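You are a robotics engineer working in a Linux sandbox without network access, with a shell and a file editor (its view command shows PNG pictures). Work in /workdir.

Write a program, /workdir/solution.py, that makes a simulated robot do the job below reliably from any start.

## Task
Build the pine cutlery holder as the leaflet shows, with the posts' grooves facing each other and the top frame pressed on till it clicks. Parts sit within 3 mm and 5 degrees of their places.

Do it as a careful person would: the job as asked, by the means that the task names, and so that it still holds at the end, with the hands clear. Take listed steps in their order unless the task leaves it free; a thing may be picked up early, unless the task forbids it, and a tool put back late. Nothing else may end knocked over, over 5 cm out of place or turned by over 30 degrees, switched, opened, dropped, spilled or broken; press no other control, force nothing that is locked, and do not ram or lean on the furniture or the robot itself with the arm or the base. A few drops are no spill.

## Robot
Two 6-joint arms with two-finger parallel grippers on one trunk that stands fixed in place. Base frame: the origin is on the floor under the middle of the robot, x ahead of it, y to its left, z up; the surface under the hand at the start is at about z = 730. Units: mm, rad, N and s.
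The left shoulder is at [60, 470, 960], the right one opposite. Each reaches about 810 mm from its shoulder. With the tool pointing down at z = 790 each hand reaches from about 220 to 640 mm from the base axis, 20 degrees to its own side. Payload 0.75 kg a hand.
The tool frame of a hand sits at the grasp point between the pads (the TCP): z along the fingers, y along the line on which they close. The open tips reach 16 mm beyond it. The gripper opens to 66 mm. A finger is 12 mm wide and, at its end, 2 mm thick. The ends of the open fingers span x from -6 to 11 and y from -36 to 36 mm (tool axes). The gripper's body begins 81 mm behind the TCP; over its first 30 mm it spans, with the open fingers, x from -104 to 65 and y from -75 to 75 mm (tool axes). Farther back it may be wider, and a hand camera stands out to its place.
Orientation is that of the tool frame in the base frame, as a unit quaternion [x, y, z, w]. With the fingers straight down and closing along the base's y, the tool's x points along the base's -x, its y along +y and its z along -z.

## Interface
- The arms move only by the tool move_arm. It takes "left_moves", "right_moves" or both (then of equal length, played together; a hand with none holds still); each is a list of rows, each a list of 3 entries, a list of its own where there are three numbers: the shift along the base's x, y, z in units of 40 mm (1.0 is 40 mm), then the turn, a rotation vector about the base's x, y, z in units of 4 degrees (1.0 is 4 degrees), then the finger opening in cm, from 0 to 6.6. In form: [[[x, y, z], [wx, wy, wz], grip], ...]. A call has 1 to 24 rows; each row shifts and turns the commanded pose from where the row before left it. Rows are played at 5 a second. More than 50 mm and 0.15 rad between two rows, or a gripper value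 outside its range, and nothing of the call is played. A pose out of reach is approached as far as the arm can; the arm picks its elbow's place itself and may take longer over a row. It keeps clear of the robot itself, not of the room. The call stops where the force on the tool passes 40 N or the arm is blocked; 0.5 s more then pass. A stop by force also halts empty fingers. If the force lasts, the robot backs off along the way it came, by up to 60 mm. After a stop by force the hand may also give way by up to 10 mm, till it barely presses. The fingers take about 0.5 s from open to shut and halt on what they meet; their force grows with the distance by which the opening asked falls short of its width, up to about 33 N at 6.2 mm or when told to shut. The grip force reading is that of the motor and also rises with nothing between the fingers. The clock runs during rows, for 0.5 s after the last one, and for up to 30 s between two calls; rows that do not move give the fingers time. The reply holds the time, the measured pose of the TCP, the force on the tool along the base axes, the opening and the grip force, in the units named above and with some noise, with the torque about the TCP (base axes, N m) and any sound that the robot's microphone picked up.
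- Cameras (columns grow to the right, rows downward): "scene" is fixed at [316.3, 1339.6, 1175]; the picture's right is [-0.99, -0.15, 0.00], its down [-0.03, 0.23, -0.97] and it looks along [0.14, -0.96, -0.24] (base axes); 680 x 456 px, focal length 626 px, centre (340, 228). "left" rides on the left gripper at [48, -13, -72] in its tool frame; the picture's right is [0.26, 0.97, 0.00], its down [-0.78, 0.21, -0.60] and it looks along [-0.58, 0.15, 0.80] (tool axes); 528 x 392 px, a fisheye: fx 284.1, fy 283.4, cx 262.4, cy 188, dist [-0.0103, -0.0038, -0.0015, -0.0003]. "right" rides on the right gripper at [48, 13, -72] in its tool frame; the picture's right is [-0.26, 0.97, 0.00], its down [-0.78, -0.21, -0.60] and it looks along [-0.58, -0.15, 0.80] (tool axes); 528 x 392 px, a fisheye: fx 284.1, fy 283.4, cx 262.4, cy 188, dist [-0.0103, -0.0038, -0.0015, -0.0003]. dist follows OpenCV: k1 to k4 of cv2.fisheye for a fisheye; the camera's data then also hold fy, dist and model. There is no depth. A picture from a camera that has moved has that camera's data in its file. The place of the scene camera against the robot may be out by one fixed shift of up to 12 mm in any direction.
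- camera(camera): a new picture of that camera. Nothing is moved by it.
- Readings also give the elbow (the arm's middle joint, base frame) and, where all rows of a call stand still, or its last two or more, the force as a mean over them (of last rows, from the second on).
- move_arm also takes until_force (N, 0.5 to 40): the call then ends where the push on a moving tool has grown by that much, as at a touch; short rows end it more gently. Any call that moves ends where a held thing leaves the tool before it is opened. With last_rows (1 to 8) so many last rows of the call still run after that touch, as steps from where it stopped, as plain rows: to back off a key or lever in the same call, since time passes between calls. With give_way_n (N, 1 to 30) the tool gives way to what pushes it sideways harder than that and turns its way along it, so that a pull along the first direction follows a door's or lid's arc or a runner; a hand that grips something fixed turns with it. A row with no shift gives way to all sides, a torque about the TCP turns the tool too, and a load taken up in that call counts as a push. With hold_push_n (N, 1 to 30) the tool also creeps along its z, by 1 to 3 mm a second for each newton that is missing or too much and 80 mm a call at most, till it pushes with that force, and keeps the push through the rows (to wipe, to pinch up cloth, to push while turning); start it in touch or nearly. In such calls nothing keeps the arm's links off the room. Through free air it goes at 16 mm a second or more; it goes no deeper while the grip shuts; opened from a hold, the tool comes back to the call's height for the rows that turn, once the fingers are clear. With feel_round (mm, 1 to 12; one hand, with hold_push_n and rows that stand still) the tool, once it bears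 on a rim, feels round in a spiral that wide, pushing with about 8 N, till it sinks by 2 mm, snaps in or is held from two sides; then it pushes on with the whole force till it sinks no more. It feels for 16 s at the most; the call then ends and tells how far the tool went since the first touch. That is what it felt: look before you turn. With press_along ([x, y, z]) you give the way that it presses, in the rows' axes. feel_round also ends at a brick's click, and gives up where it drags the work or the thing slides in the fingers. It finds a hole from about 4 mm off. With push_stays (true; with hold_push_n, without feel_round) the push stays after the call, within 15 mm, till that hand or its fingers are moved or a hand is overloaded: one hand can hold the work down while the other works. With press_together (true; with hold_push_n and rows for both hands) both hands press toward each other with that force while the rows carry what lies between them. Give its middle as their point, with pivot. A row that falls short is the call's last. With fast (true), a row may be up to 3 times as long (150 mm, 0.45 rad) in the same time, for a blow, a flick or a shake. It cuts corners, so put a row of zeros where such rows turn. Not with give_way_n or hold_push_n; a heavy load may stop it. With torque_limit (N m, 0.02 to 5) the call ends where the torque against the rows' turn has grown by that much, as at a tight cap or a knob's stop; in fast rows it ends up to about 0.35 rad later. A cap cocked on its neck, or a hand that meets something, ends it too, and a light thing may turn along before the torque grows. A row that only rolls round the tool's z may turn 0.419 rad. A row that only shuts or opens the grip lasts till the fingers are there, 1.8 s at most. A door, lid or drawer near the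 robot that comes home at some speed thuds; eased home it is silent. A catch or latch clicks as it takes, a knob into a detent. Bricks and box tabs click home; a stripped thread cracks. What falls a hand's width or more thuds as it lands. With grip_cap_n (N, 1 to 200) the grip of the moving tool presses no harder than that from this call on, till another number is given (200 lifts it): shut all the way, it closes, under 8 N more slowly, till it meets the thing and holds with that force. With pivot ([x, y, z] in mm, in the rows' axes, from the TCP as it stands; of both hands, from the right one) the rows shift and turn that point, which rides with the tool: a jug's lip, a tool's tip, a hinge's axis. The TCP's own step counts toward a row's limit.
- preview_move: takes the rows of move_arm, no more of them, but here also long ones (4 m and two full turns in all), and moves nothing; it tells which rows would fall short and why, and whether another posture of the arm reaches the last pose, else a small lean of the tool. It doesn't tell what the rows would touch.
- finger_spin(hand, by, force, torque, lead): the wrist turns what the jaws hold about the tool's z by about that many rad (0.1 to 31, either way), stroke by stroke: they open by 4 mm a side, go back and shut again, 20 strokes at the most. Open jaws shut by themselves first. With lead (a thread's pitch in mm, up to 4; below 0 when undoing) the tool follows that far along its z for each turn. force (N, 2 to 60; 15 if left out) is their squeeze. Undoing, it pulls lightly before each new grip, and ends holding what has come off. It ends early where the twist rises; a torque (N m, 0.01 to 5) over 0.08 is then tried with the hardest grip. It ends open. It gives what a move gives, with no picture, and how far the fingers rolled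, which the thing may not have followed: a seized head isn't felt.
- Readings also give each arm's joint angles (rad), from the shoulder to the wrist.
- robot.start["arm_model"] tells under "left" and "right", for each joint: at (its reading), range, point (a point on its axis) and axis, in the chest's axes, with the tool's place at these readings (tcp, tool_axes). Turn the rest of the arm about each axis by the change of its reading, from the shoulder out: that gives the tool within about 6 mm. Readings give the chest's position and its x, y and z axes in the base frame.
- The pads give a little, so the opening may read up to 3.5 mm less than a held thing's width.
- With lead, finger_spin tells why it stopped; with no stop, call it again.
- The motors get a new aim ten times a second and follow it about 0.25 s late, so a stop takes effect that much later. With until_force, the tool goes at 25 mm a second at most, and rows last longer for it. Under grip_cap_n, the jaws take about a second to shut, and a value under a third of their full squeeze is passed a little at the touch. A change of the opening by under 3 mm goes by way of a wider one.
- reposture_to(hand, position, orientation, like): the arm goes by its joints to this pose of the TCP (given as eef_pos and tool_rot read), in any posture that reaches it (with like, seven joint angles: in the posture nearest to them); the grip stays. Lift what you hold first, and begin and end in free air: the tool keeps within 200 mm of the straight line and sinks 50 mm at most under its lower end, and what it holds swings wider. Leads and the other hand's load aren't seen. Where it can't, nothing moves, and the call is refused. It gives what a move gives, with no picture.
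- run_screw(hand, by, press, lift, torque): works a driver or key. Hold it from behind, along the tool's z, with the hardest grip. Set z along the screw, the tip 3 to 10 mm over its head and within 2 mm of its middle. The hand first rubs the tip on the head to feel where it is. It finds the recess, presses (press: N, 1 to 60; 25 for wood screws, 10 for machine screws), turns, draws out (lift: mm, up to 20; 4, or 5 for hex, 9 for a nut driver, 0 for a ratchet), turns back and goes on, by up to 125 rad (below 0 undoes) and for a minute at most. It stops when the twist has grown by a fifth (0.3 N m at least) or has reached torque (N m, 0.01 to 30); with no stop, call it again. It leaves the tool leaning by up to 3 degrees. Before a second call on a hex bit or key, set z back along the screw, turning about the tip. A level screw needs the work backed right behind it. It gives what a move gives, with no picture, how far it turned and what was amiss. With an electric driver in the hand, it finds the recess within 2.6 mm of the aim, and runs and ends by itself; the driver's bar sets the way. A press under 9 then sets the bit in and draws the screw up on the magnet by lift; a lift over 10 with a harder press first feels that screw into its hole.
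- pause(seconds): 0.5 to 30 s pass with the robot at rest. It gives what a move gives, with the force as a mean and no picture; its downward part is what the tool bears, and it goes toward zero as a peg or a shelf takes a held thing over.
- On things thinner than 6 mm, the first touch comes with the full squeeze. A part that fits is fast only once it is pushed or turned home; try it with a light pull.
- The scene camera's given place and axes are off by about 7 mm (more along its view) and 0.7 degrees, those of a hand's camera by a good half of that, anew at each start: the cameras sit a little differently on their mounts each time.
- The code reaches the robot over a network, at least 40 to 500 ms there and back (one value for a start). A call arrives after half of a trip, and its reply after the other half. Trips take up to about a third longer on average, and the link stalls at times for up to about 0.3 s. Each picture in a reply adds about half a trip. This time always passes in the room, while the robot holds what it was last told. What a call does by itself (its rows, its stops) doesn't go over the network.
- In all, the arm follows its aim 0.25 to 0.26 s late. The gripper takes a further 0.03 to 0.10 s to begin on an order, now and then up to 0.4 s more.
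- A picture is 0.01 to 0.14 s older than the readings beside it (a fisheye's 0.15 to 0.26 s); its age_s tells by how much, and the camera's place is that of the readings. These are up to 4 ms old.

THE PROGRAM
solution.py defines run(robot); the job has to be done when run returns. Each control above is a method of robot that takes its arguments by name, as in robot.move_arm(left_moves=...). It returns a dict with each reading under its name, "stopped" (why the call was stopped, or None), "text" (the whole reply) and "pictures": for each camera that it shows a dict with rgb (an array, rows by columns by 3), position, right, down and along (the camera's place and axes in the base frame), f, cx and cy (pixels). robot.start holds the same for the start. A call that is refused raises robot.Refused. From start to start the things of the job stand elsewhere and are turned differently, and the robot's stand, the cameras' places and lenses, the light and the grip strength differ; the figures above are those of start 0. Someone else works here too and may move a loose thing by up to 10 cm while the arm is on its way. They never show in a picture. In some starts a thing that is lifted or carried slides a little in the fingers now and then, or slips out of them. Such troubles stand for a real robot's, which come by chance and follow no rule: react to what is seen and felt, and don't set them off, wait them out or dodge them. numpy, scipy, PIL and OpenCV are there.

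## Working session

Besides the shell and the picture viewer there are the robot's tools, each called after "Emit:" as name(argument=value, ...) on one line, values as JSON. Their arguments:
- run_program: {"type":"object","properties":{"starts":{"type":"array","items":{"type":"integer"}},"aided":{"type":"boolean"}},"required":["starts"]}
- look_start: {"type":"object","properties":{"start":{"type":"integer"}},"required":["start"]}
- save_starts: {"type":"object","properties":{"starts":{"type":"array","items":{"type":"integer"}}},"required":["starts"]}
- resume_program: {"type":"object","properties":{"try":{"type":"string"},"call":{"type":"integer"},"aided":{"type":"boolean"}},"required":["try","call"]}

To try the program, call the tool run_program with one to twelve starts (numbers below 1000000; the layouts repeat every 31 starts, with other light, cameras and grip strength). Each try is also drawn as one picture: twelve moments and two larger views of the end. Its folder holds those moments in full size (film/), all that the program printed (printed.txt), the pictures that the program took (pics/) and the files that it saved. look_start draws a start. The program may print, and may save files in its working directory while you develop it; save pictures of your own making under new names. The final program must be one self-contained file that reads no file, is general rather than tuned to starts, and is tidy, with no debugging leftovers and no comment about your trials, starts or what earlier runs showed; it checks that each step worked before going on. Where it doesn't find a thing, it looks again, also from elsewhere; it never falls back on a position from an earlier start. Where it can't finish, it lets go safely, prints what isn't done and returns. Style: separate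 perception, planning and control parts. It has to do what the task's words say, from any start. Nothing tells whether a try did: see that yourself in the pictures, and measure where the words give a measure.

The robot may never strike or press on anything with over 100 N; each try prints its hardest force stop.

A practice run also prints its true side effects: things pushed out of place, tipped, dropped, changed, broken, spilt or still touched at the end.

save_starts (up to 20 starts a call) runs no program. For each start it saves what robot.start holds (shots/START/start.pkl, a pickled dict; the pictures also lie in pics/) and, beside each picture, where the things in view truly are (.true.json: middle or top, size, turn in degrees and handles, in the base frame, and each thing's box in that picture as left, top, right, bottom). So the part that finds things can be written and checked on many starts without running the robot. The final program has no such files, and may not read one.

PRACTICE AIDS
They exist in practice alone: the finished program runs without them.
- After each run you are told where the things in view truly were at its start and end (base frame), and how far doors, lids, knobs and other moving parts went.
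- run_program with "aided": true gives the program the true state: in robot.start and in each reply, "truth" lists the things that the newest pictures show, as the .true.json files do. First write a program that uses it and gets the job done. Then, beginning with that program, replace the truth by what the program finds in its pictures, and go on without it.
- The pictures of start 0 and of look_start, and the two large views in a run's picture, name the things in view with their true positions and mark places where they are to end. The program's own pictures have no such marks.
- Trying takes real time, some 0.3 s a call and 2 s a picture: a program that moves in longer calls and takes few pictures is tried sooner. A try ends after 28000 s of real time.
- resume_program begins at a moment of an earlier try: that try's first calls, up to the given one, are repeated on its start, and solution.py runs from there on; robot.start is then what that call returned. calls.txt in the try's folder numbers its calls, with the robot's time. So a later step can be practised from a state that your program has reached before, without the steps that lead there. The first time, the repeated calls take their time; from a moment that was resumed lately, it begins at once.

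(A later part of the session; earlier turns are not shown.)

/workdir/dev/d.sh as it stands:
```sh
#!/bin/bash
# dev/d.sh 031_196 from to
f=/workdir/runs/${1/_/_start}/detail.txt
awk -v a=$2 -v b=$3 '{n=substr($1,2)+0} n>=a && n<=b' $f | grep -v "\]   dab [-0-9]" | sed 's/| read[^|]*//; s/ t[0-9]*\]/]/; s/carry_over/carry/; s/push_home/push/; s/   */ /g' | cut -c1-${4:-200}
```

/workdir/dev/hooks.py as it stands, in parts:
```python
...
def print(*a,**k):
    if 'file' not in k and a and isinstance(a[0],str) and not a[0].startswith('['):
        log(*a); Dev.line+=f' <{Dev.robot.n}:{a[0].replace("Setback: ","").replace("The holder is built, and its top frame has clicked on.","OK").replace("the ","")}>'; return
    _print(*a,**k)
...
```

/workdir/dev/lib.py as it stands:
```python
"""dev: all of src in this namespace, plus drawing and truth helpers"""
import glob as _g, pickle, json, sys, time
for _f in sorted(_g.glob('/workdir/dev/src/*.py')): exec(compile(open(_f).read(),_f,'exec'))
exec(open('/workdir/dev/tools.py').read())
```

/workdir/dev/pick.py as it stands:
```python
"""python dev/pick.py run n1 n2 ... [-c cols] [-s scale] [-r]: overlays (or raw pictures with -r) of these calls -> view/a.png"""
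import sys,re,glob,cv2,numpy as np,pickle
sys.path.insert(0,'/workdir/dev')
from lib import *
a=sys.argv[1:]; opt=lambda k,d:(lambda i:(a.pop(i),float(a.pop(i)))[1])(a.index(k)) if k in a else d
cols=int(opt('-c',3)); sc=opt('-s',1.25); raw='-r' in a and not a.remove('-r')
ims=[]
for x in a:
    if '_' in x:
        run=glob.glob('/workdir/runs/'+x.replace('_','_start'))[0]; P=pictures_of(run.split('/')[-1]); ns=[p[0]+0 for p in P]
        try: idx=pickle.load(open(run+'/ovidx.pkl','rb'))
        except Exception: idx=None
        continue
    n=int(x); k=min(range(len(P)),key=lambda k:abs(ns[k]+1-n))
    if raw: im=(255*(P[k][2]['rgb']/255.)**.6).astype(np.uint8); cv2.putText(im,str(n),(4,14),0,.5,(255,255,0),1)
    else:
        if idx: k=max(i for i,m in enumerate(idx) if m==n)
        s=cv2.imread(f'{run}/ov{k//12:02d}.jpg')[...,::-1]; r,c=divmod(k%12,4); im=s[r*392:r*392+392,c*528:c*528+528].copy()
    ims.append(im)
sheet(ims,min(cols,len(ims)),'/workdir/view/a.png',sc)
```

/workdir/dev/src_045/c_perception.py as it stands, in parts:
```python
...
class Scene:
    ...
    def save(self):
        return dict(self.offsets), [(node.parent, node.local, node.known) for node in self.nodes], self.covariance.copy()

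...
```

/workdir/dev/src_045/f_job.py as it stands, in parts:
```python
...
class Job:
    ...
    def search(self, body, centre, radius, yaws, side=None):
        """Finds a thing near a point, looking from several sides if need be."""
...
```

View /workdir/runs/045_start300/film.png

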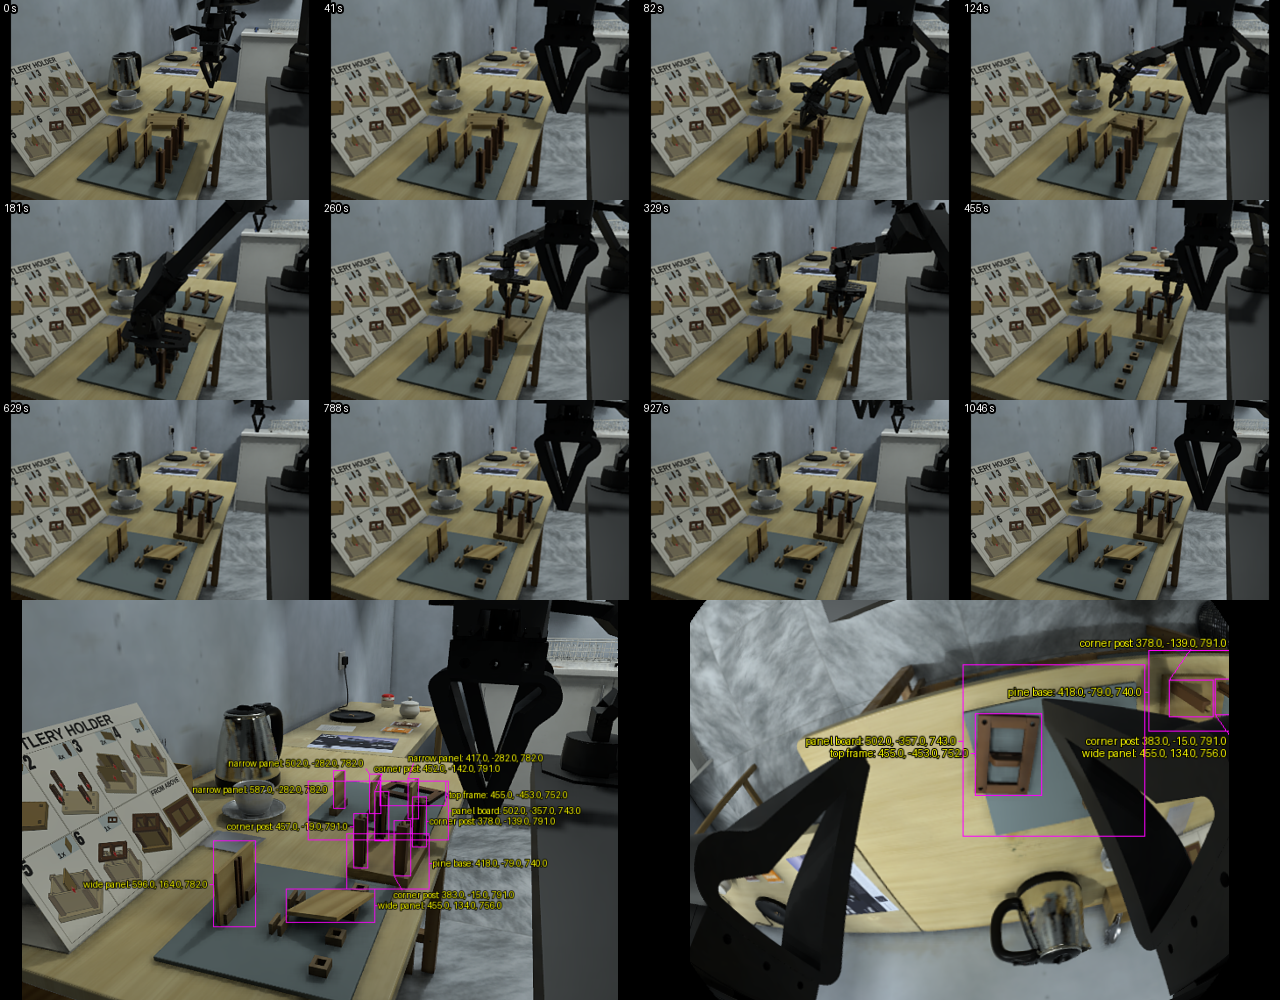

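```bash
cd /workdir; cat > dev/t52.py <<'EOF'
import glob,re,numpy as np
rows=[]
for f in sorted(glob.glob('runs/0[2-9]*/detail.txt')):
    last=None; name=None
    for l in open(f):
        m=re.search(r'== (corner post|wide panel|end panel|divider|top frame)',l)
        if m: name=m.group(1); last=None; continue
        m=re.search(r'^\[(\d+).*look pick held ((?:\S+ ){6})',l)
        if m: last=('pick',np.array(m.group(2).split(),float)); continue
        m=re.search(r'^\[(\d+) t\d+\]\s+(\w+).*\| held ((?:\S+ ){6})',l)
        if m:
            cur=(m.group(2),np.array(m.group(3).split(),float))
            if last and cur[0].startswith('carry'): rows.append((f.split('/')[1],int(m.group(1)),name,last[0],cur[1]-last[1]))
            last=cur
print(len(rows),len({r[0] for r in rows}), sum(r[3]=='pick' for r in rows))
for r in rows:
    if abs(r[4][2])>1.5 or abs(r[4][0])>2 or abs(r[4][4])>2.5: print(r[:4],r[4].round(1))
EOF
python dev/t52.py
```

```text
1469 81 616
('024_start142', 373, 'end panel', 'carry_over') [-1.7  0.3 -3.2  0.  -3.6 -0.1]
('024_start146', 600, 'wide panel', 'carry_over') [ 0.2  0.3 -1.3 -1.3  2.7 -0.1]
('024_start150', 345, 'corner post', 'carry_over') [ 0.5 -0.1  1.9 -0.   0.3  0. ]
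('024_start150', 507, 'corner post', 'carry_over') [ 0.8 -0.   3.6 -0.1 -0.8 -0. ]
('025_start155', 99, 'corner post', 'pick') [ 0.9  0.1  8.3 -0.5  1.4  0.1]
('025_start155', 332, 'end panel', 'pick') [-0.1  0.   2.5  0.   2.5 -0.2]
('025_start156', 796, 'divider', 'carry_over') [-2.3 -0.1  1.8  0.2 -1.6  0.1]
('026_start168', 1355, 'top frame', 'pick') [-0.1  0.1  3.3  0.8  0.8 -0.1]
('026_start171', 221, 'corner post', 'pick') [ 0.2 -0.   2.7 -0.9 -0.4 -0. ]
('026_start172', 706, 'top frame', 'carry_over') [ 2.4  0.1  4.  -0.1 -3.  -0. ]
('026_start174', 647, 'end panel', 'carry_over') [-27.4   1.9  25.7  -1.5 -22.3  -0.2]
('026_start176', 704, 'wide panel', 'pick') [-0.7 -0.1  1.4 -0.5  3.5  0.5]
('026_start176', 980, 'top frame', 'carry_over') [ 0.   0.2  1.6  0.6  0.3 -0.1]
('026_start178', 56, 'corner post', 'pick') [ 0.6 -0.1  4.5 -0.7  0.5  0.4]
('026_start178', 475, 'end panel', 'pick') [0.  0.1 3.6 0.  1.2 0. ]
('030_start171', 247, 'wide panel', 'pick') [-0.1 -0.3  0.1 -0.5  3.5  0.2]
('030_start174', 76, 'corner post', 'pick') [ 0.   0.   2.3 -0.4  0.2 -0.2]
('030_start174', 104, 'corner post', 'pick') [ 0.6 -0.   1.9 -0.4 -0.3 -0. ]
('030_start174', 505, 'top frame', 'carry_over') [ 1.3  0.2  2.3 -0.  -1.2 -0. ]
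('031_start188', 359, 'divider', 'carry_over') [-0.7 -0.   2.3  0.2  3.  -0.1]
('031_start188', 424, 'top frame', 'pick') [ 0.   0.   6.6 -0.2  1.7  0. ]
('031_start195', 250, 'wide panel', 'pick') [-0.1 -0.   1.1  0.3  4.3  0. ]
('031_start197', 328, 'end panel', 'carry_over') [ 0.2  0.2  2.7  0.1  3.4 -0. ]
('031_start197', 366, 'end panel', 'pick') [-0.6  0.2  1.6  0.1 -0.3  0.1]
('031_start198', 68, 'corner post', 'pick') [-0.1 -0.   2.4  0.2  0.5  0.5]
('031_start198', 125, 'corner post', 'pick') [ 0.2 -0.2  1.6 -0.6  0.7 -0.1]
('031_start198', 193, 'wide panel', 'pick') [-1.7  0.3  2.8  0.1  4.8  0.4]
('031_start211', 227, 'corner post', 'pick') [-0.   0.   1.6 -0.5  0.2  0.2]
('031_start211', 300, 'corner post', 'pick') [ 0.1  0.   2.1  0.5  0.1 -0. ]
('031_start211', 552, 'divider', 'pick') [-0.4  0.4  3.4  0.1  1.1  0.1]
('031_start212', 267, 'wide panel', 'carry_over') [-0.2  0.1  1.4 -0.9  3.2 -0.2]
('031_start212', 370, 'end panel', 'pick') [ 0.1  0.1  3.4 -0.2  3.1 -0.3]
('042_start221', 32, 'corner post', 'pick') [-0.5 -0.   2.4  0.   1.1  0.4]
('042_start221', 428, 'top frame', 'pick') [ 0.  -0.2  3.8 -0.   0.6  0. ]
('042_start222', 685, 'wide panel', 'dab') [-1.2 -0.2 -0.4  0.2 -2.6  0.5]
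('042_start234', 338, 'end panel', 'pick') [-2.   0.  10.6 -0.3 -3.4  0. ]
('042_start234', 442, 'divider', 'carry_over') [ 1.3 -0.1  3.  -0.2  0.6  0.1]
('042_start234', 515, 'top frame', 'carry_over') [ 1.2 -0.   2.2 -0.  -1.5  0.1]
('042_start238', 385, 'wide panel', 'pick') [-0.7 -0.1  0.7 -0.6  2.7  0.5]
('042_start238', 469, 'end panel', 'pick') [ 0.   0.4  3.2 -0.3 -0.3  0.2]
('042_start238', 562, 'top frame', 'pick') [ 0.4  0.1  3.7 -0.4  0.3 -0.2]
('044_start253', 73, 'corner post', 'pick') [ 1.   0.   3.5 -0.2 -1.8  0.3]
('044_start258', 411, 'divider', 'pick') [-0.4  0.4  3.8 -0.   1.3  0.1]
('044_start264', 572, 'top frame', 'pick') [ 0.   0.2  3.4 -0.2  0.1  0. ]
('044_start275', 479, 'top frame', 'pick') [ 0.  -0.   2.4 -0.1  0.8 -0.1]
('045_start127', 107, 'corner post', 'pick') [ 0.1  0.1  2.2  0.3 -0.   0.1]
('045_start127', 140, 'corner post', 'pick') [ 1.1 -0.   2.5  0.7 -0.5  0. ]
('045_start188', 33, 'corner post', 'pick') [ 0.2 -0.   2.8 -0.6  0.3 -0.2]
('045_start188', 319, 'end panel', 'pick') [-0.3 -0.1  4.4 -0.6  4.4 -0.2]
('045_start284', 493, 'top frame', 'pick') [ 0.2 -0.2  4.4 -0.4  0.8 -0.2]
('045_start289', 284, 'wide panel', 'pick') [ 3.3 -0.1 14.3 -2.3 16.1  0.1]
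('045_start289', 342, 'end panel', 'pick') [-0.7  0.   5.3 -0.2  2.7 -0.1]
('045_start289', 485, 'top frame', 'carry_over') [ 0.   0.1  3.7 -0.1  0.8 -0.1]
('045_start292', 137, 'corner post', 'pick') [ 0.3  0.1  2.7 -0.1 -0.6  0. ]
('045_start292', 383, 'divider', 'pick') [-0.   0.2  1.8  0.1  0.9  0.2]
('045_start292', 433, 'top frame', 'carry_over') [0.  0.1 5.8 0.2 1.4 0.2]
('045_start295', 153, 'corner post', 'pick') [ 1.3  0.   3.5  0.  -3.4  0. ]
('045_start295', 217, 'wide panel', 'pick') [ 0.1  0.1  2.1 -0.2  2.9  0. ]
('045_start295', 291, 'wide panel', 'pick') [-0.8 -0.2  1.3  0.3 -4.6  0.2]
('045_start296', 140, 'corner post', 'pick') [ 0.   0.   2.3  0.2  0.1 -0.2]
('045_start296', 415, 'divider', 'pick') [ 1.8 -0.   4.3 -0.3  0.5  0.1]
('045_start298', 251, 'wide panel', 'pick') [-0.3 -0.   1.1 -0.6  4.7 -0.1]
('045_start298', 443, 'divider', 'pick') [ 2.2  0.1  3.8 -0.1 -1.2  0.2]
```

```bash
cd /workdir; dev/d.sh 045_295 255 340 200 | grep -v "  dab"| head -60; dev/d.sh 045_296 486 575 200 | grep -v "push\|locate"| head -50
```

```text
[255] push dz -20.0 h 20.5 seen 0.15 -0.68 20.03 -0.20 0.46 -0.74 | held -0.86 0.19 0.76 0.14 3.38 0.16 | F [-1. 0. 2.] 0.56 0.90 b3,p0,p10,p35,p35
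[257] push dz -20.0 h 1.8 seen 0.74 -0.87 1.65 -0.13 -0.11 -0.93 | held -0.86 0.17 0.77 0.11 3.06 0.12 | F [ 0. -1. 3.] 0.56 0.89 b3,p0,p10,p35,p35
[259] push dz -5.3 h 0.6 seen 1.40 -0.30 0.07 -0.07 -0.50 -0.55 | held -0.74 0.24 0.89 0.12 2.78 0.07 | F [ 1. -2. 8.] 0.62 0.84 b3,p0,p10,p35,p35
[261] push dz -4.0 h 0.9 seen 1.80 -0.24 0.07 -0.05 -0.80 -0.43 | held -0.56 0.33 1.04 0.16 2.66 0.06 | F [-1. 2. 9.] 0.63 0.77 b3,p0,p10,p35,p35
[265] look release ov8 True part 5:59/0.87/0.99 base:56/0.74/0.91 b0 pitch 0.5 proud -0.1
[265] fitted wide panel dabs 10 blocked 1 final 0.00 0.00 0.00 0.00 0.00 0.00 part 5:69/0.77/0.98
[265] Setback: no arm can fit the wide panel.
[269] locate post board True 508.29 135.84 729.94 0.05 -0.01 -106.46 post board:82/0.96/1.00
[273] locate panel board True 445.98 -404.27 729.82 -0.02 0.01 -94.36 panel board:80/0.98/0.95
[276] locate top frame True 465.03 -508.72 738.54 1.37 -0.06 39.75 top frame:234/0.81/0.79
[279] locate base True 370.81 -68.11 730.23 0.02 -0.06 77.72 base:106/0.91/0.99
[279] == wide panel left part 6 lean -30 at [36. 0. 78.] slot [ 0. -37.] cost 13.2 tip [ 5.2 -0. 3. ]
[284] look pick ov8 True part 6:103/0.88/0.77 post board:35/0.96/0.99 p0
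[286] look pick ov8 True part 6:80/0.75/0.77 post board:17/0.99/1.00 p0
[287] shut 5.1 25.9
[289] look pick held -1.63 0.10 0.99 -0.27 -0.33 0.07 part 6:46/0.49/0.88 p4,p12,p35,p35
[291] carry h 116.8 seen 5.09 1.89 112.33 -0.16 -4.64 -0.37 | held -2.40 -0.07 2.30 0.03 -4.97 0.23 | F [ 3. -2. -2.] 0.78 0.84 b5,p0,p10,p35
[293] carry h 103.3 seen 0.75 1.73 102.87 0.39 -0.43 0.23 | held -2.34 -0.05 2.29 0.04 -5.26 0.22 | F [ 2. -2. -2.] 0.73 0.87 b1,p0,p10
[295] dab h 106.0 seen 0.15 -0.07 105.76 -0.23 -0.22 0.04 | held -2.21 -0.06 2.31 0.03 -5.65 0.26 | F [ 1. -2. 2.] 0.69 0.89 b1,p0,p10,p35
[297] lower h 90.4 seen 1.98 0.53 88.41 -0.16 -2.04 0.25 | held -3.60 0.03 2.90 0.07 -8.39 0.22 | F [ 5. -6. 6.] 0.79 0.87 b1,p0,p10
[299] dab h 91.0 seen 0.77 -0.47 90.69 -0.16 0.33 0.22 | held -3.76 0.07 3.08 0.11 -8.08 0.11 | F [0. 0. 2.] 0.77 0.86 b1,p0,p10
[301] dab h 92.9 seen 0.19 -1.02 92.88 -0.37 0.01 0.08 | held -3.74 0.10 3.07 0.10 -8.22 0.09 | F [ 0. -1. 3.] 0.78 0.87 b1,p0,p10
[303] dab h 92.7 seen 0.75 -0.35 92.45 -0.28 0.29 0.27 | held -3.75 0.11 3.07 0.13 -8.16 0.06 | F [ 1. -1. 2.] 0.74 0.87 b1,p0,p10
[305] dab h 89.9 seen 1.03 0.63 89.83 -0.28 -0.08 -0.09 | held -3.74 0.10 3.06 0.12 -8.28 0.08 | F [ 0. -1. 2.] 0.78 0.89 b1,p0,p10
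[307] dab h 91.0 seen 0.16 1.02 90.96 -0.18 -0.03 -0.15 | held -3.73 0.09 3.06 0.14 -8.32 0.08 | F [-1. -0. 3.] 0.76 0.89 b1,p0,p10
[309] dab h 93.2 seen -0.81 0.02 92.87 -0.28 0.29 0.08 | held -3.71 0.07 3.04 0.11 -8.34 0.08 | F [-2. 0. 2.] 0.76 0.87 b1,p0,p10
[311] lower h 86.5 seen -0.64 0.18 86.09 -0.30 0.44 0.01 | held -3.71 0.07 3.03 0.10 -8.36 0.09 | F [ 0. -0. 2.] 0.77 0.88 b1,p0,p10
[313] lower h 82.0 seen -0.46 0.05 81.87 -0.17 0.14 -0.08 | held -3.71 0.07 3.01 0.09 -8.42 0.12 | F [-2. 1. 2.] 0.79 0.89 b1,p0,p10
[315] push dz -8.0 h 74.4 seen -0.28 -0.01 74.21 -0.32 0.22 -0.10 | held -3.69 0.06 2.98 0.09 -8.46 0.15 | F [ 1. -0. 3.] 0.79 0.88 b3,p0,p10
[317] push dz -14.0 h 60.9 seen -0.31 -0.36 60.70 -0.39 0.22 -0.19 | held -3.68 0.04 3.02 0.09 -8.48 0.19 | F [ 0. -1. 3.] 0.75 0.89 b3,p0,p10
[319] push dz -20.0 h 40.9 seen 1.07 0.52 40.85 -0.48 0.10 -0.25 | held -3.65 0.02 3.11 0.26 -8.49 0.25 | F [-0. 1. 2.] 0.78 0.82 b3,p0,p10
[321] push dz -20.0 h 19.4 seen 1.50 -0.27 19.34 -0.43 0.06 -0.07 | held -3.67 0.02 3.07 0.47 -8.38 0.20 | F [0. 2. 2.] 0.74 0.85 b3,p0,p10
[323] push dz -20.0 h 4.4 seen -0.61 -1.26 4.07 -0.33 0.35 -0.71 | held -3.70 0.15 3.16 0.17 -8.46 0.09 | F [-1. 1. 6.] 0.79 0.85 b3,p0,p10
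[325] push dz -7.9 h 3.2 seen -1.39 -0.98 2.31 0.16 -0.87 -0.79 | held -3.55 0.33 4.70 -0.52 -10.16 -0.04 | F [-4. 7. 11.] 0.82 0.84 b3,p0,p10
[329] look release ov10 True part 6:75/0.86/0.97 base:39/0.86/0.89 b0 pitch 1.8 proud 2.5
[329] Setback: the wide panel does not stand right down in its place.
[334] locate post board True 506.33 137.12 729.80 0.06 -0.03 -106.32 post board:90/0.97/1.00
[338] locate panel board True 446.87 -401.81 729.99 -0.01 0.04 -94.29 panel board:80/0.97/0.94
[492] look pick ov16 True top frame:107/0.77/0.87 top frame:107/0.77/0.87 t0
[494] look pick ov16 True top frame:122/0.77/0.97 top frame:122/0.77/0.97 t0
[495] shut 45.9 30.6
[495] Setback: the fingers shut to 45.9 mm on the top frame.
[514] == top frame right top frame lean 30 at [ 0. 0. 32.] slot [0. 0.] cost 2.5 tip [0. 0. 0.]
[519] look pick ov16 True top frame:108/0.79/0.88 top frame:108/0.79/0.88 t0
[521] look pick ov17 True top frame:122/0.75/0.94 top frame:122/0.75/0.94 t0
[522] shut 47.9 31.9
[522] Setback: the fingers shut to 47.9 mm on the top frame.
[541] == end panel left part 7 lean 0 at [ 9. 0. 78.] slot [62. 0.] cost 0.1 tip [0. 0. 0.]
[541] == slide (459,31,-175) -> (459,31,173)
[543] look pick ov17 True part 7:32/0.95/1.00 base:62/0.97/0.76 b0
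[545] look pick ov17 True part 7:30/0.85/0.98 base:62/0.98/0.91 b0
[547] look pick ov17 True part 7:30/0.88/0.98 base:58/0.97/0.86 b0
[548] shut 4.9 33.0
[550] look pick held 0.10 0.03 -0.82 0.03 0.11 0.03 part 7:13/0.98/0.90 p4
[552] slide_base h 0.4 seen -1.31 0.86 0.16 0.08 0.41 -1.69 | held 0.11 0.08 -0.76 0.06 -0.01 -0.04 | F [ 7. -10. 1.] 0.48 0.86 b5,p0
[554] slide_base h 3.6 seen -0.14 -0.26 3.53 -0.03 -0.12 0.52 | held 0.23 0.15 -0.49 0.09 0.15 -0.09 | F [ 3. -4. -1.] 0.71 0.92 b5,p0
[564] look release ov18 True part 7:33/0.96/1.00 base:62/0.95/0.73 b0 pitch 0.1 proud 0.2
[564] slid to (461,32,175) final 0.00 0.00 0.00 0.00 0.00 0.00
[564] == top frame right top frame lean 25 at [ 0. 4. 24.] slot [0. 0.] cost 1.4 tip [0. 0. 0.]
[570] look pick ov18 True top frame:137/0.85/0.96 top frame:137/0.85/0.96 t0
[572] look pick ov18 True top frame:111/0.75/0.91 top frame:111/0.75/0.91 t0
[573] shut 12.7 32.8
[575] look pick held 2.52 0.06 -0.45 -0.39 0.01 0.18 top frame:150/0.67/0.94 t4,t12,t35,t35
```

```bash
cd /workdir; dev/d.sh 045_289 268 330 200 | head -24; grep -h -A4 "== top frame" runs/*/detail.txt | grep -E "== top|shut" | paste - - | awk '{print $8,$9,$10,$11,$12,$13,$14,$15,$16,$(NF-1),$NF}' | grep -v " 1[0-3]\.[0-9] [0-9.]*$" | head -20; python dev/pick.py 045_289 278 284 -c 2 -s 1; cp view/a.png view/b.png; python dev/pick.py 045_296 494 572 -c 2 -s 1; python - <<'EOF'
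from PIL import Image
a,b=Image.open('/workdir/view/b.png'),Image.open('/workdir/view/a.png')
c=Image.new('RGB',(max(a.width,b.width),a.height+b.height)); c.paste(a,(0,0)); c.paste(b,(0,a.height)); c.save('/workdir/view/a.png')
EOF
```

```text
[271] look release ov8 True part 6:110/0.82/0.91 base:37/0.85/1.00 b0 pitch -0.1 proud -0.1
[271] slid to (300,-85,-89) final 0.00 0.00 0.00 0.00 0.00 0.00
[271] == wide panel left part 5 lean 5 at [-36. 0. 78.] slot [ 0. -37.] cost 0.4 tip [0. 0. 0.]
[275] look pick ov8 True part 5:78/0.90/0.75 post board:28/1.00/0.99 p0
[277] look pick ov8 True part 5:75/0.84/0.65 post board:22/0.82/0.96 p0
[278] shut 4.8 33.5
[280] look pick held 1.77 0.17 -1.66 0.28 0.33 0.18 part 5:47/0.93/0.74 p4
[284] carry h 118.4 seen -27.71 15.49 102.86 2.83 16.29 1.51 | held 5.09 0.06 12.63 -2.05 16.39 0.24 | F [2. 0. 0.] 0.68 -0.15 b5,b10,b25,p0,p10,p35,p35
[284] Setback: the base is not where it should be.
[288] locate post board True 323.64 145.63 729.94 -0.03 0.01 -90.55 post board:79/0.76/0.94
[292] locate panel board True 311.59 -338.97 729.82 0.03 -0.03 -90.72 panel board:80/0.45/0.92
[295] locate top frame True 417.58 -410.10 738.67 0.79 -0.38 -17.20 top frame:231/0.88/0.81
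[298] locate base True 264.36 -98.51 729.90 0.10 -0.02 -73.28 base:91/0.71/0.98
[298] == wide panel left part 5 lean 5 at [-36. 0. 78.] slot [ 0. -37.] cost 0.4 tip [0. 0. 0.]
[302] carry h 111.6 seen -1.28 1.11 107.24 -1.23 4.47 1.06 | held 4.27 -0.19 17.21 -0.01 19.83 0.87 | F [ 2. -5. 2.] 0.77 0.82 b5,p0,p10,p35
[304] carry h 100.5 seen -2.02 0.63 100.04 -0.13 0.48 -0.24 | held 4.26 -0.12 17.22 0.06 19.80 0.82 | F [ 2. -2. -2.] 0.71 0.86 b1,p0,p10
[306] dab h 103.4 seen -1.44 -1.17 102.12 -0.51 1.36 0.48 | held 4.48 0.05 18.91 0.18 21.36 0.51 | F [-1. 0. 2.] 0.79 0.84 b1,p0,p10
[308] dab h 100.1 seen 0.48 -0.17 99.74 -0.26 -0.39 0.21 | held 4.34 0.09 18.95 0.20 21.13 0.47 | F [ 0. -2. 2.] 0.77 0.87 b1,p0,p10
[310] lower h 91.1 seen 0.02 0.13 90.73 -0.39 -0.37 0.22 | held 4.34 0.11 19.03 0.20 21.15 0.44 | F [ 1. -2. 2.] 0.79 0.88 b1,p0,p10
[312] lower h 85.2 seen 0.51 0.01 84.77 -0.22 -0.47 -0.03 | held 4.29 0.11 19.01 0.20 21.06 0.44 | F [-0. -1. 2.] 0.79 0.89 b1,p0,p10
[314] lower h 81.2 seen -1.64 2.97 81.02 -0.13 0.16 -2.12 | held 4.42 0.12 19.17 0.22 21.38 0.39 | F [-1. 1. 2.] 0.80 0.87 b1,p0,p10
[316] push dz -8.0 h 73.9 seen -0.24 2.91 73.23 -0.22 0.71 -1.83 | held 4.49 0.14 19.29 0.25 21.62 0.33 | F [ 1. -1. 2.] 0.79 0.85 b3,p0,p10
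[318] push dz -14.0 h 60.4 seen 0.76 2.06 59.77 -0.48 0.66 -1.84 | held 4.53 0.10 19.42 0.42 21.80 0.28 | F [ 1. -1. 3.] 0.83 0.84 b3,p0,p10
[320] push dz -20.0 h 39.4 seen -0.28 1.56 38.85 -0.53 0.60 -1.60 | held 4.50 0.01 19.44 0.69 21.73 0.29 | F [ 1. -2. 3.] 0.85 0.78 b3,p0,p10
frame lean 0 at [ 0. 2. 23.] slot cost 0.0
frame lean 0 at [ 0. 2. 23.] slot cost 0.0
frame lean 0 at [ 0. 2. 23.] slot cost 0.0
frame lean 0 at [ 0. 2. 23.] slot cost 0.0
frame lean 0 at [ 0. 2. 23.] slot cost 0.0
frame lean 0 at [ 0. 2. 23.] slot cost 0.0
frame lean 0 at [ 0. 2. 23.] slot cost 0.1
== top frame right top frame lean 0 at cost 0.1
frame lean 5 at [-0. -2. 23.] slot [0. cost 0.0
== top frame right top frame lean 15 at cost 0.7
== top frame right top frame lean 25 at cost 1.3
== top frame right top frame lean 0 at cost 0.1
== top frame right top frame lean 0 at cost 0.0
== top frame right top frame lean 5 at cost 0.2
== top frame right top frame lean 0 at 0. 0.]
== top frame right top frame lean 30 at 0. 0.]
frame lean 0 at [-0. -2. 23.] slot [0. 0. 0.]
== top frame right top frame lean 0 at 0. 0.]
== top frame right top frame lean 10 at 0. 0.]
frame lean 0 at [ 0. 2. 23.] slot 0. 0.]Traceback (most recent call last):
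  File "/workdir/dev/pick.py", line 17, in <module>
    if idx: k=max(i for i,m in enumerate(idx) if m==n)
              ~~~^^^^^^^^^^^^^^^^^^^^^^^^^^^^^^^^^^^^^
ValueError: max() iterable argument is empty
```

```bash
cd /workdir/dev; wc -l src/*.py; cat src/f_job.py
```

```text
   170 src/a_geometry.py
   249 src/b_kit.py
   583 src/c_perception.py
   412 src/d_planning.py
   210 src/e_control.py
   398 src/f_job.py
  2022 total
# ======================================================================================
# The job
# ======================================================================================

PARKED = {side: hand_pose((250, 470 * SIGN[side], 1080)) for side in SIDES}
OUTLOOKS = [(400, 270), (300, 180), (500, 180), (300, 400), (500, 400), (400, -270)]
ALL_ROUND, HALF_ROUND = np.arange(-180, 180, 10) * DEG, np.arange(-90, 90, 10) * DEG


class Job:
    def __init__(self, robot):
        self.scene = Scene({side: read_joints(robot.start, side) for side in SIDES})
        self.hands, self.kit = Hands(robot, self.scene), Kit(self.scene)
        self.planner, self.out = None, set(SIDES)
        self.held = None        # the transfer whose part is in the fingers
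        self.inside = None      # the transfer whose part is well within its fit, but not known to be home
        self.doing = None       # the kind of transfer or push that is under way

    # ---- looking

    def inspect(self, side, body):
        """Fits a thing that is not in a hand to a new picture. Tells whether that shows it; None if it cannot."""
        picture = self.hands.picture(side)
        self.scene.track(picture, body.root(), (0, 6, 25), body)
        return self.scene.shows(picture, body)

    def use(self, side):
        """Gets the other arm out of this one's way."""
        if OTHER[side] in self.out:
            self.hands.travel(OTHER[side], PARKED[OTHER[side]])
        self.out = {side}

    def view(self, side, point, swing, distance):
        """A picture of a point from above, to which nothing is fitted yet."""
        self.use(side)
        self.hands.travel(side, view_of(side, point, swing, distance, self.hands.hang(side)))
        if not (self.held and self.held.side == side):
            self.hands.set_grip(side, 66)
        return self.hands.picture(side)

    def search(self, body, centre, radius, yaws, side=None):
        """Finds a thing near a point, looking from several sides if need be."""
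        first, last_seen = side or nearer_side(centre), body.local
        for side, swing, farther in ((first, 0, 0), (first, 35, 40), (first, -35, 40), (OTHER[first], 0, 40), (first, 0, 120)):
            self.scene.forget(body)
            picture = self.view(side, centre, swing * DEG, 200 + radius + body.shape.size + farther)
            self.scene.fit(picture, [member for board in self.kit.boards for member in self.scene.family(board)])
            if self.scene.locate(picture, body, centre, radius, yaws):
                return picture
        self.scene.put(body, None, last_seen, spread(5, .2, .1, 3))
        raise Trouble(f'the {body.name} was not found')

    def find_board(self, board, sign):
        self.scene.forget(board)
        for x, y in OUTLOOKS:
            centre = np.array([x, sign * y, TABLE_Z])
            side = nearer_side(centre)
            picture = self.view(side, centre, -bearing(side, centre), 480)
            if self.scene.fit_mount(picture) and self.scene.locate(picture, board, centre, 180, ALL_ROUND):
                return self.search(board, board.local[:3, 3], 108, yaw_of(board.local) + HALF_ROUND[7:12])
        raise Trouble(f'the {board.name} was not found')

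    def survey(self):
        kit = self.kit
        for side in sorted(SIDES, key=lambda side: -SIGN[side] * self.scene.pose(side)[1, 3]):
            self.hands.reposture(side, PARKED[side])
        self.out = set()
        self.find_board(kit.boards[1], -1)
        self.search(kit.frame, carry(kit.boards[1].local, np.array([80, 20, BOARD_THICKNESS])), 120, HALF_ROUND)
        self.find_board(kit.boards[0], 1)
        self.search(kit.base, np.mean([board.local[:3, 3] for board in kit.boards], axis=0) + 20 * X, 130, HALF_ROUND)
        self.planner = Planner(kit)

    def take_stock(self):
        """Finds all loose things anew, near where they were last seen."""
        for body in (*self.kit.boards, self.kit.frame, self.kit.base):
            if body.parent is None:
                self.search(body, body.local[:3, 3], 120, yaw_of(body.local) + HALF_ROUND)

    # ---- bringing the base within reach

    def push_base(self, push, side, tools):
        base, hands = self.kit.base, self.hands
        planned, self.doing = self.scene.pose(base), push.kind
        self.use(side)
        hands.set_grip(side, 0)
        hands.travel(side, raised(tools[0], 40))
        if self.inspect(side, base) is False:
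            raise Trouble('the base is not where it was')
        tools = self.scene.pose(base) @ invert(planned) @ tools
        hands.glide(side, tools[0], 8)
        way = tools[-1][:3, 3] - tools[0][:3, 3]
        hands.follow(side, hands.paced(side, tools, 6), force=way / np.linalg.norm(way), learn=0)
        hands.glide(side, pose(-8 * way / np.linalg.norm(way) + 4 * Z) @ self.scene.pose(side), learn=0)
        expected = self.scene.pose(base) @ push.motion[-1]
        self.search(base, expected[:3, 3], 54, yaw_of(expected) + HALF_ROUND[5:14], side)

    def slide_base(self, handle, way):
        """Slides the base along a way by one of its parts, then sets that part straight in its fit again."""
        side, base, hands, scene = handle.side, self.kit.base, self.hands, self.scene
        self.inside = handle
        self.pick(handle, 3)
        for leg in way, way[[-1, -1, -1]]:
            hold = invert(scene.pose(base)) @ scene.pose(side)
            bent = leg @ [blend(invert(leg[0]) @ scene.pose(base), pose(), share) for share in np.linspace(0, 1, len(leg))]
            try:
                hands.follow(side, hands.paced(side, bent @ hold, 8), learn=0)
            finally:
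                moved = scene.pose(side) @ invert(hold)
                scene.put(base, None, upright(*moved[:2, 3], base.local[2, 3], yaw_of(moved)), spread(1.5, .3, .1, .5))
                scene.let_swing(base, handle.slot[:3, 3], 6 * DEG if handle.part.shape is POST else 1.5 * DEG)
            self.watch(handle, give=4)
            if np.abs(offset(way[-1], scene.pose(base)) / (4, 4, 4, 1, 1, 4 * DEG)).max() < 1:
                break
        for _ in range(4):
            if np.abs(self.miss(handle)[3:]).max() < 1.2 * DEG:
                break
            hands.glide(side, self.tool_for(handle, 4), 5, learn=0)
            self.watch(handle, give=4)
        self.push_home(handle)
        self.release(handle)

    # ---- taking a part to its place

    def hover(self, transfer):
        """Brings the open hand over the part."""
        self.use(transfer.side)
        self.hands.grip[transfer.side] = opening_for(transfer.width)
        self.hands.travel(transfer.side, lifted(transfer.side, self.scene.pose(transfer.part) @ transfer.pickup, 60))

    def pick(self, transfer, lift):
        side, part, hands, scene = transfer.side, transfer.part, self.hands, self.scene
        grasp, self.doing = lambda: scene.pose(part) @ transfer.pickup, transfer.kind
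        self.hover(transfer)
        if not self.inspect(side, part):
            raise Trouble(f'the {transfer.place.name} is not where it was')
        for attempt in range(4):
            hands.glide(side, grasp(), 9)
            self.inspect(side, part)
            if np.abs(offset(grasp(), scene.pose(side)) / (2.5, 1.2, 3, DEG, 2 * DEG, DEG)).max() < 1:
                break
        hands.set_grip(side, 0)
        if not -3.8 < hands.width(side) - transfer.width < 2.5:
            raise Trouble(f'the fingers shut to {hands.width(side)} mm on the {transfer.place.name}')
        self.held, transfer.pickup, transfer.origin = transfer, transfer.grasp, transfer.origin or self.kit.origin(part)
        self.kit.unsettle(part)
        scene.grip(part, side, transfer.grasp)
        hands.glide(side, raised(scene.pose(side), lift), 5, learn=0)
        self.check_hold(transfer)

    def seat_of(self, transfer):
        return self.kit.seat(transfer.holder, transfer.place, transfer.slot)

    def miss(self, transfer):
        """The part's shift and turn from its seat."""
        return offset(self.seat_of(transfer), self.scene.pose(transfer.part))

    def height(self, transfer):
        """How high the highest of the part's mates is above its seat."""
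        return carry(nudge(self.miss(transfer)), transfer.place.mates)[:, 2].max()

    def tool_for(self, transfer, height, miss=np.zeros(6)):
        """The tool's pose that has the held part so high above its seat, and off it by a shift and a turn."""
        return self.seat_of(transfer) @ raised(nudge(miss), height) @ invert(transfer.part.local)

    def watch(self, transfer, give=1.0):
        """Looks at the held part and the holder, which may have given way since the last look."""
        picture = self.hands.picture(transfer.side)
        shaded = transfer.part.shape is FRAME and self.height(transfer) < 25
        shown = self.scene.track(picture, transfer.holder, (.3 * give,) if shaded else (1.3 * give, 10, 25))
        self.check_hold(transfer, picture)
        if shown is False and not shaded:
            raise Trouble(f'the {transfer.holder.name} is not where it should be')

    def check_hold(self, transfer, picture=None):
        """Fits the held part to a picture; to a new one with more doubt, as after lifting it."""
        amounts = (0, 10, 35) if picture else (4, 12, 35)
        if self.scene.track(picture or self.hands.picture(transfer.side), transfer.part, amounts, origin=invert(transfer.grasp)) is False:
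            raise Trouble(f'the {transfer.place.name} is not in the fingers as it should be')

    def carry_over(self, transfer):
        """Brings the part over its place. The frame would hide the holder, so it stops short first for a look."""
        side, place = transfer.side, transfer.place
        above = lambda: lifted(side, self.tool_for(transfer, place.hover), 23)
        short, give = pose(110 * above()[:3, 0] * (1, 1, 0)) @ above(), 4
        self.use(side)
        if transfer.part.shape is FRAME and reaches(side, short) and self.planner.in_room(short[None], 66.0):
            self.hands.travel(side, short)
            self.watch(transfer, give)
            give = 1
        self.hands.travel(side, above())
        self.watch(transfer, give)
        self.hands.glide(side, self.tool_for(transfer, place.hover + 4), 6)
        self.watch(transfer)

    def dab(self, transfer, level, aim, lead, extra):
        """Dabs to one of the place's stops and looks. Returns what the arm missed its aim by."""
        stop = transfer.place.stops[level] + extra
        self.hands.dab(transfer.side, self.tool_for(transfer, stop, aim.at(0) + lead), DAB_LIFT + max(0, transfer.place.hover - stop))
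        strayed = self.miss(transfer) - aim.at(stop)
        strayed[2] = self.height(transfer) - stop
        self.watch(transfer)
        return strayed

    def lower(self, transfer, level, aim, lead):
        """Lowers the part gently from one stop to the next. Tells whether it passed the gate between them.

        A post that stays half-way in is turned to and fro, which frees it if it has only caught on an edge.
        """
        place, tried = transfer.place, self.miss(transfer)
        gate, last = place.gates[level], level + 1 == len(place.gates)
        for step in range(2 + last):
            self.hands.creep(transfer.side, self.tool_for(transfer, place.stops[level + 1] - 2.5 * step, aim.at(0) + lead))
            if step == 2 and place.shape is POST:
                self.hands.wiggle(transfer.side, self.scene.pose(transfer.part)[:3, 3])
            self.watch(transfer)
            depth = gate.height - self.height(transfer)
            if depth > gate.depth:
                return True
            if depth < .7:
                break
        aim.blocked_at(gate, tried, self.miss(transfer))
        return False

    def enter(self, transfer):
        """Lines the part up over each gate of its fit and lowers it through, anew till it is in.

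        The lead is what the arm has to aim off by, as its dabs have shown.
        """
        place, aim, lead, level = transfer.place, Aim(transfer.place), np.zeros(6), 0
        for attempt in range(32):
            strayed = self.dab(transfer, level, aim, lead, 2.5 * (attempt == 0))
            if level and self.height(transfer) > place.stops[level] + 3:
                level -= 1
                continue
            lead -= correction(strayed, attempt, level > 0)
            while aim.allows(place.gates[level], self.miss(transfer)) and self.lower(transfer, level, aim, lead):
                level += 1
                if level == len(place.gates):
                    return
        raise Trouble(f'the {place.name} did not go in')

    def push_home(self, transfer):
        """Pushes the part down its fit, keeping it on its line, till it bears on something; the frame till it clicks.

        Tells whether it went right down.
        """
        side, place, hands = transfer.side, transfer.place, self.hands
        free, pressed, stride = hands.upthrust(side), 0.0, 8
        silent = lambda: place.clicks and not hands.clicks
        while pressed < 11 + 12 * silent() and (pressed < 1.5 or hands.upthrust(side) - free < 6 + 12 * silent()):
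            height, (x, y, *_) = self.height(transfer), self.miss(transfer)
            step = min(stride, max(height, 0) + 3.5)
            aside = self.seat_of(transfer)[:3, :3] @ np.clip((-.7 * x, -.7 * y, 0), -1.5, 1.5)
            hands.shift_height(side, -step, aside=aside * (height > 8))
            self.watch(transfer, give=2)
            sank = height - self.height(transfer)
            pressed = pressed + step - sank if sank < .4 * step or height - sank < 1 else 0.0
            free, stride = min(free, hands.upthrust(side)), 4 if pressed else min(stride + 6, 20)
            if not silent() and self.miss(transfer)[2] < max(place.mouth - 12, 5):
                self.inside = transfer
        down = not silent() if place.clicks else self.miss(transfer)[2] < 3
        hands.shift_height(side, min(pressed, 8) + SLACK / 2, 8)
        return down

    def settle(self, transfer, miss=np.zeros(6)):
        if transfer.holder is self.kit.base:
            self.kit.settle(transfer.place, transfer.slot, transfer.part, miss)
        else:
            self.kit.shelve(transfer.part)

    def let_go(self, transfer):
        self.settle(transfer, self.miss(transfer) * (0, 0, 1, 0, 1, 0))
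        self.held = None
        self.hands.set_grip(transfer.side, opening_for(transfer.width))

    def is_home(self, transfer):
        """Looks at a part that was let go. Tells whether it stands right down in its fit."""
        self.scene.loosen(transfer.holder, spread(1, 0, 0, .7))
        if self.inspect(transfer.side, transfer.part) is False:
            return False
        if transfer.part.shape is not FRAME and (self.miss(transfer)[2] > 2.5 or self.height(transfer) > 4):
            return False
        self.settle(transfer)
        self.inside = None
        return True

    def release(self, transfer):
        side = transfer.side
        self.let_go(transfer)
        self.hands.glide(side, lifted(side, self.scene.pose(side), 55), 10, learn=0)
        if not self.is_home(transfer):
            raise Trouble(f'the {transfer.place.name} does not stand right down in its place')

    def review(self, transfer):
        """Has a second look at a part that may not be home. If it is not, draws it out to be fitted anew."""
        self.hover(transfer)
        if not self.is_home(transfer):
            self.pick(transfer, 0)
            self.inside = None
            self.hands.rise(transfer.side)

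    def fit_part(self, transfer):
        if not self.held:
            self.pick(transfer, GRASPS[transfer.part.shape].lift_out)
        self.carry_over(transfer)
        self.kit.let_lean(transfer.place, transfer.slot)
        self.hands.clicks = 0
        self.enter(transfer)
        if not self.push_home(transfer):
            self.inside = None
            raise Trouble(f'the {transfer.place.name} stuck on its way down')
        self.release(transfer)

    def put_back(self):
        self.held.turn_back()
        self.fit_part(self.held)

    # ---- the whole

    def prepare(self):
        """Returns the next transfer, after moving the base if that makes it much easier."""
        kit, planner = self.kit, self.planner
        transfer, _ = planner.try_out(kit.base.local)
        for moves in range(8):
            if not kit.filled and (push := planner.plan_push()):
                self.push_base(*push)
            elif kit.filled and (slide := planner.plan_slide(1 + moves)):
                self.slide_base(*slide)
            else:
                break
            transfer, _ = planner.try_out(kit.base.local)
        if not transfer:
            raise Trouble(f'no arm can fit the {kit.steps_left()[0][0].name}')
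        return transfer

    def back_off(self):
        """Takes the hands up out of the work. A part that is well within its fit stays there."""
        hands, held = self.hands, self.held
        if held and (self.inside or held.place.clicks and hands.clicks):
            self.let_go(held)
        elif held and hands.width(held.side) < held.width - 3.8:
            self.held = None
            self.kit.shelve(held.part)
        for side in self.out:
            if not (self.held and self.held.side == side) and hands.grip[side] == 0 and hands.width(side) > 1.5:
                hands.set_grip(side, opening_for(hands.width(side)))
            hands.rise(side)

    def recover(self):
        """Takes stock after a setback. A part that has failed twice is put back, to be tried another way."""
        self.planner.failures[self.doing] += 1
        self.back_off()
        self.take_stock()
        if self.inside:
            self.review(self.inside)
        if self.held and self.planner.failures[self.held.kind] >= 2:
            self.planner.shun(self.kit.base.local)
            self.put_back()

    def assemble(self):
        """Goes through the leaflet, from its start or from where a setback left the work."""
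        if self.planner:
            self.recover()
        else:
            self.survey()
        while self.kit.steps_left():
            self.fit_part(self.held or self.prepare())

    def withdraw(self):
        """Puts back a part that is still in the fingers, and takes the hands away."""
        self.back_off()
        if self.held:
            self.put_back()
        for side in self.out:
            self.hands.travel(side, PARKED[side])

    def build(self):
        persist(self.assemble, 14)
        undone = [f'fitting the {place.name}' for step in self.kit.steps_left() for place in step]
        undone += [f'seating the {self.inside.place.name}'] if self.inside and not self.held else []
        undone += [] if persist(self.withdraw, 3) else ['taking the hands clear']
        print(f"Not done: {', '.join(undone)}." if undone else 'The holder is built, and its top frame has clicked on.')


def persist(task, tries):
    """Does a task, taking it up again after each setback or numerical failure. Tells whether it got done."""
    for _ in range(tries):
        try:
            task()
            return True
        except (Trouble, ValueError) as trouble:
            print(f'Setback: {trouble}.')
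    return False


def run(robot):
    Job(robot).build()
```

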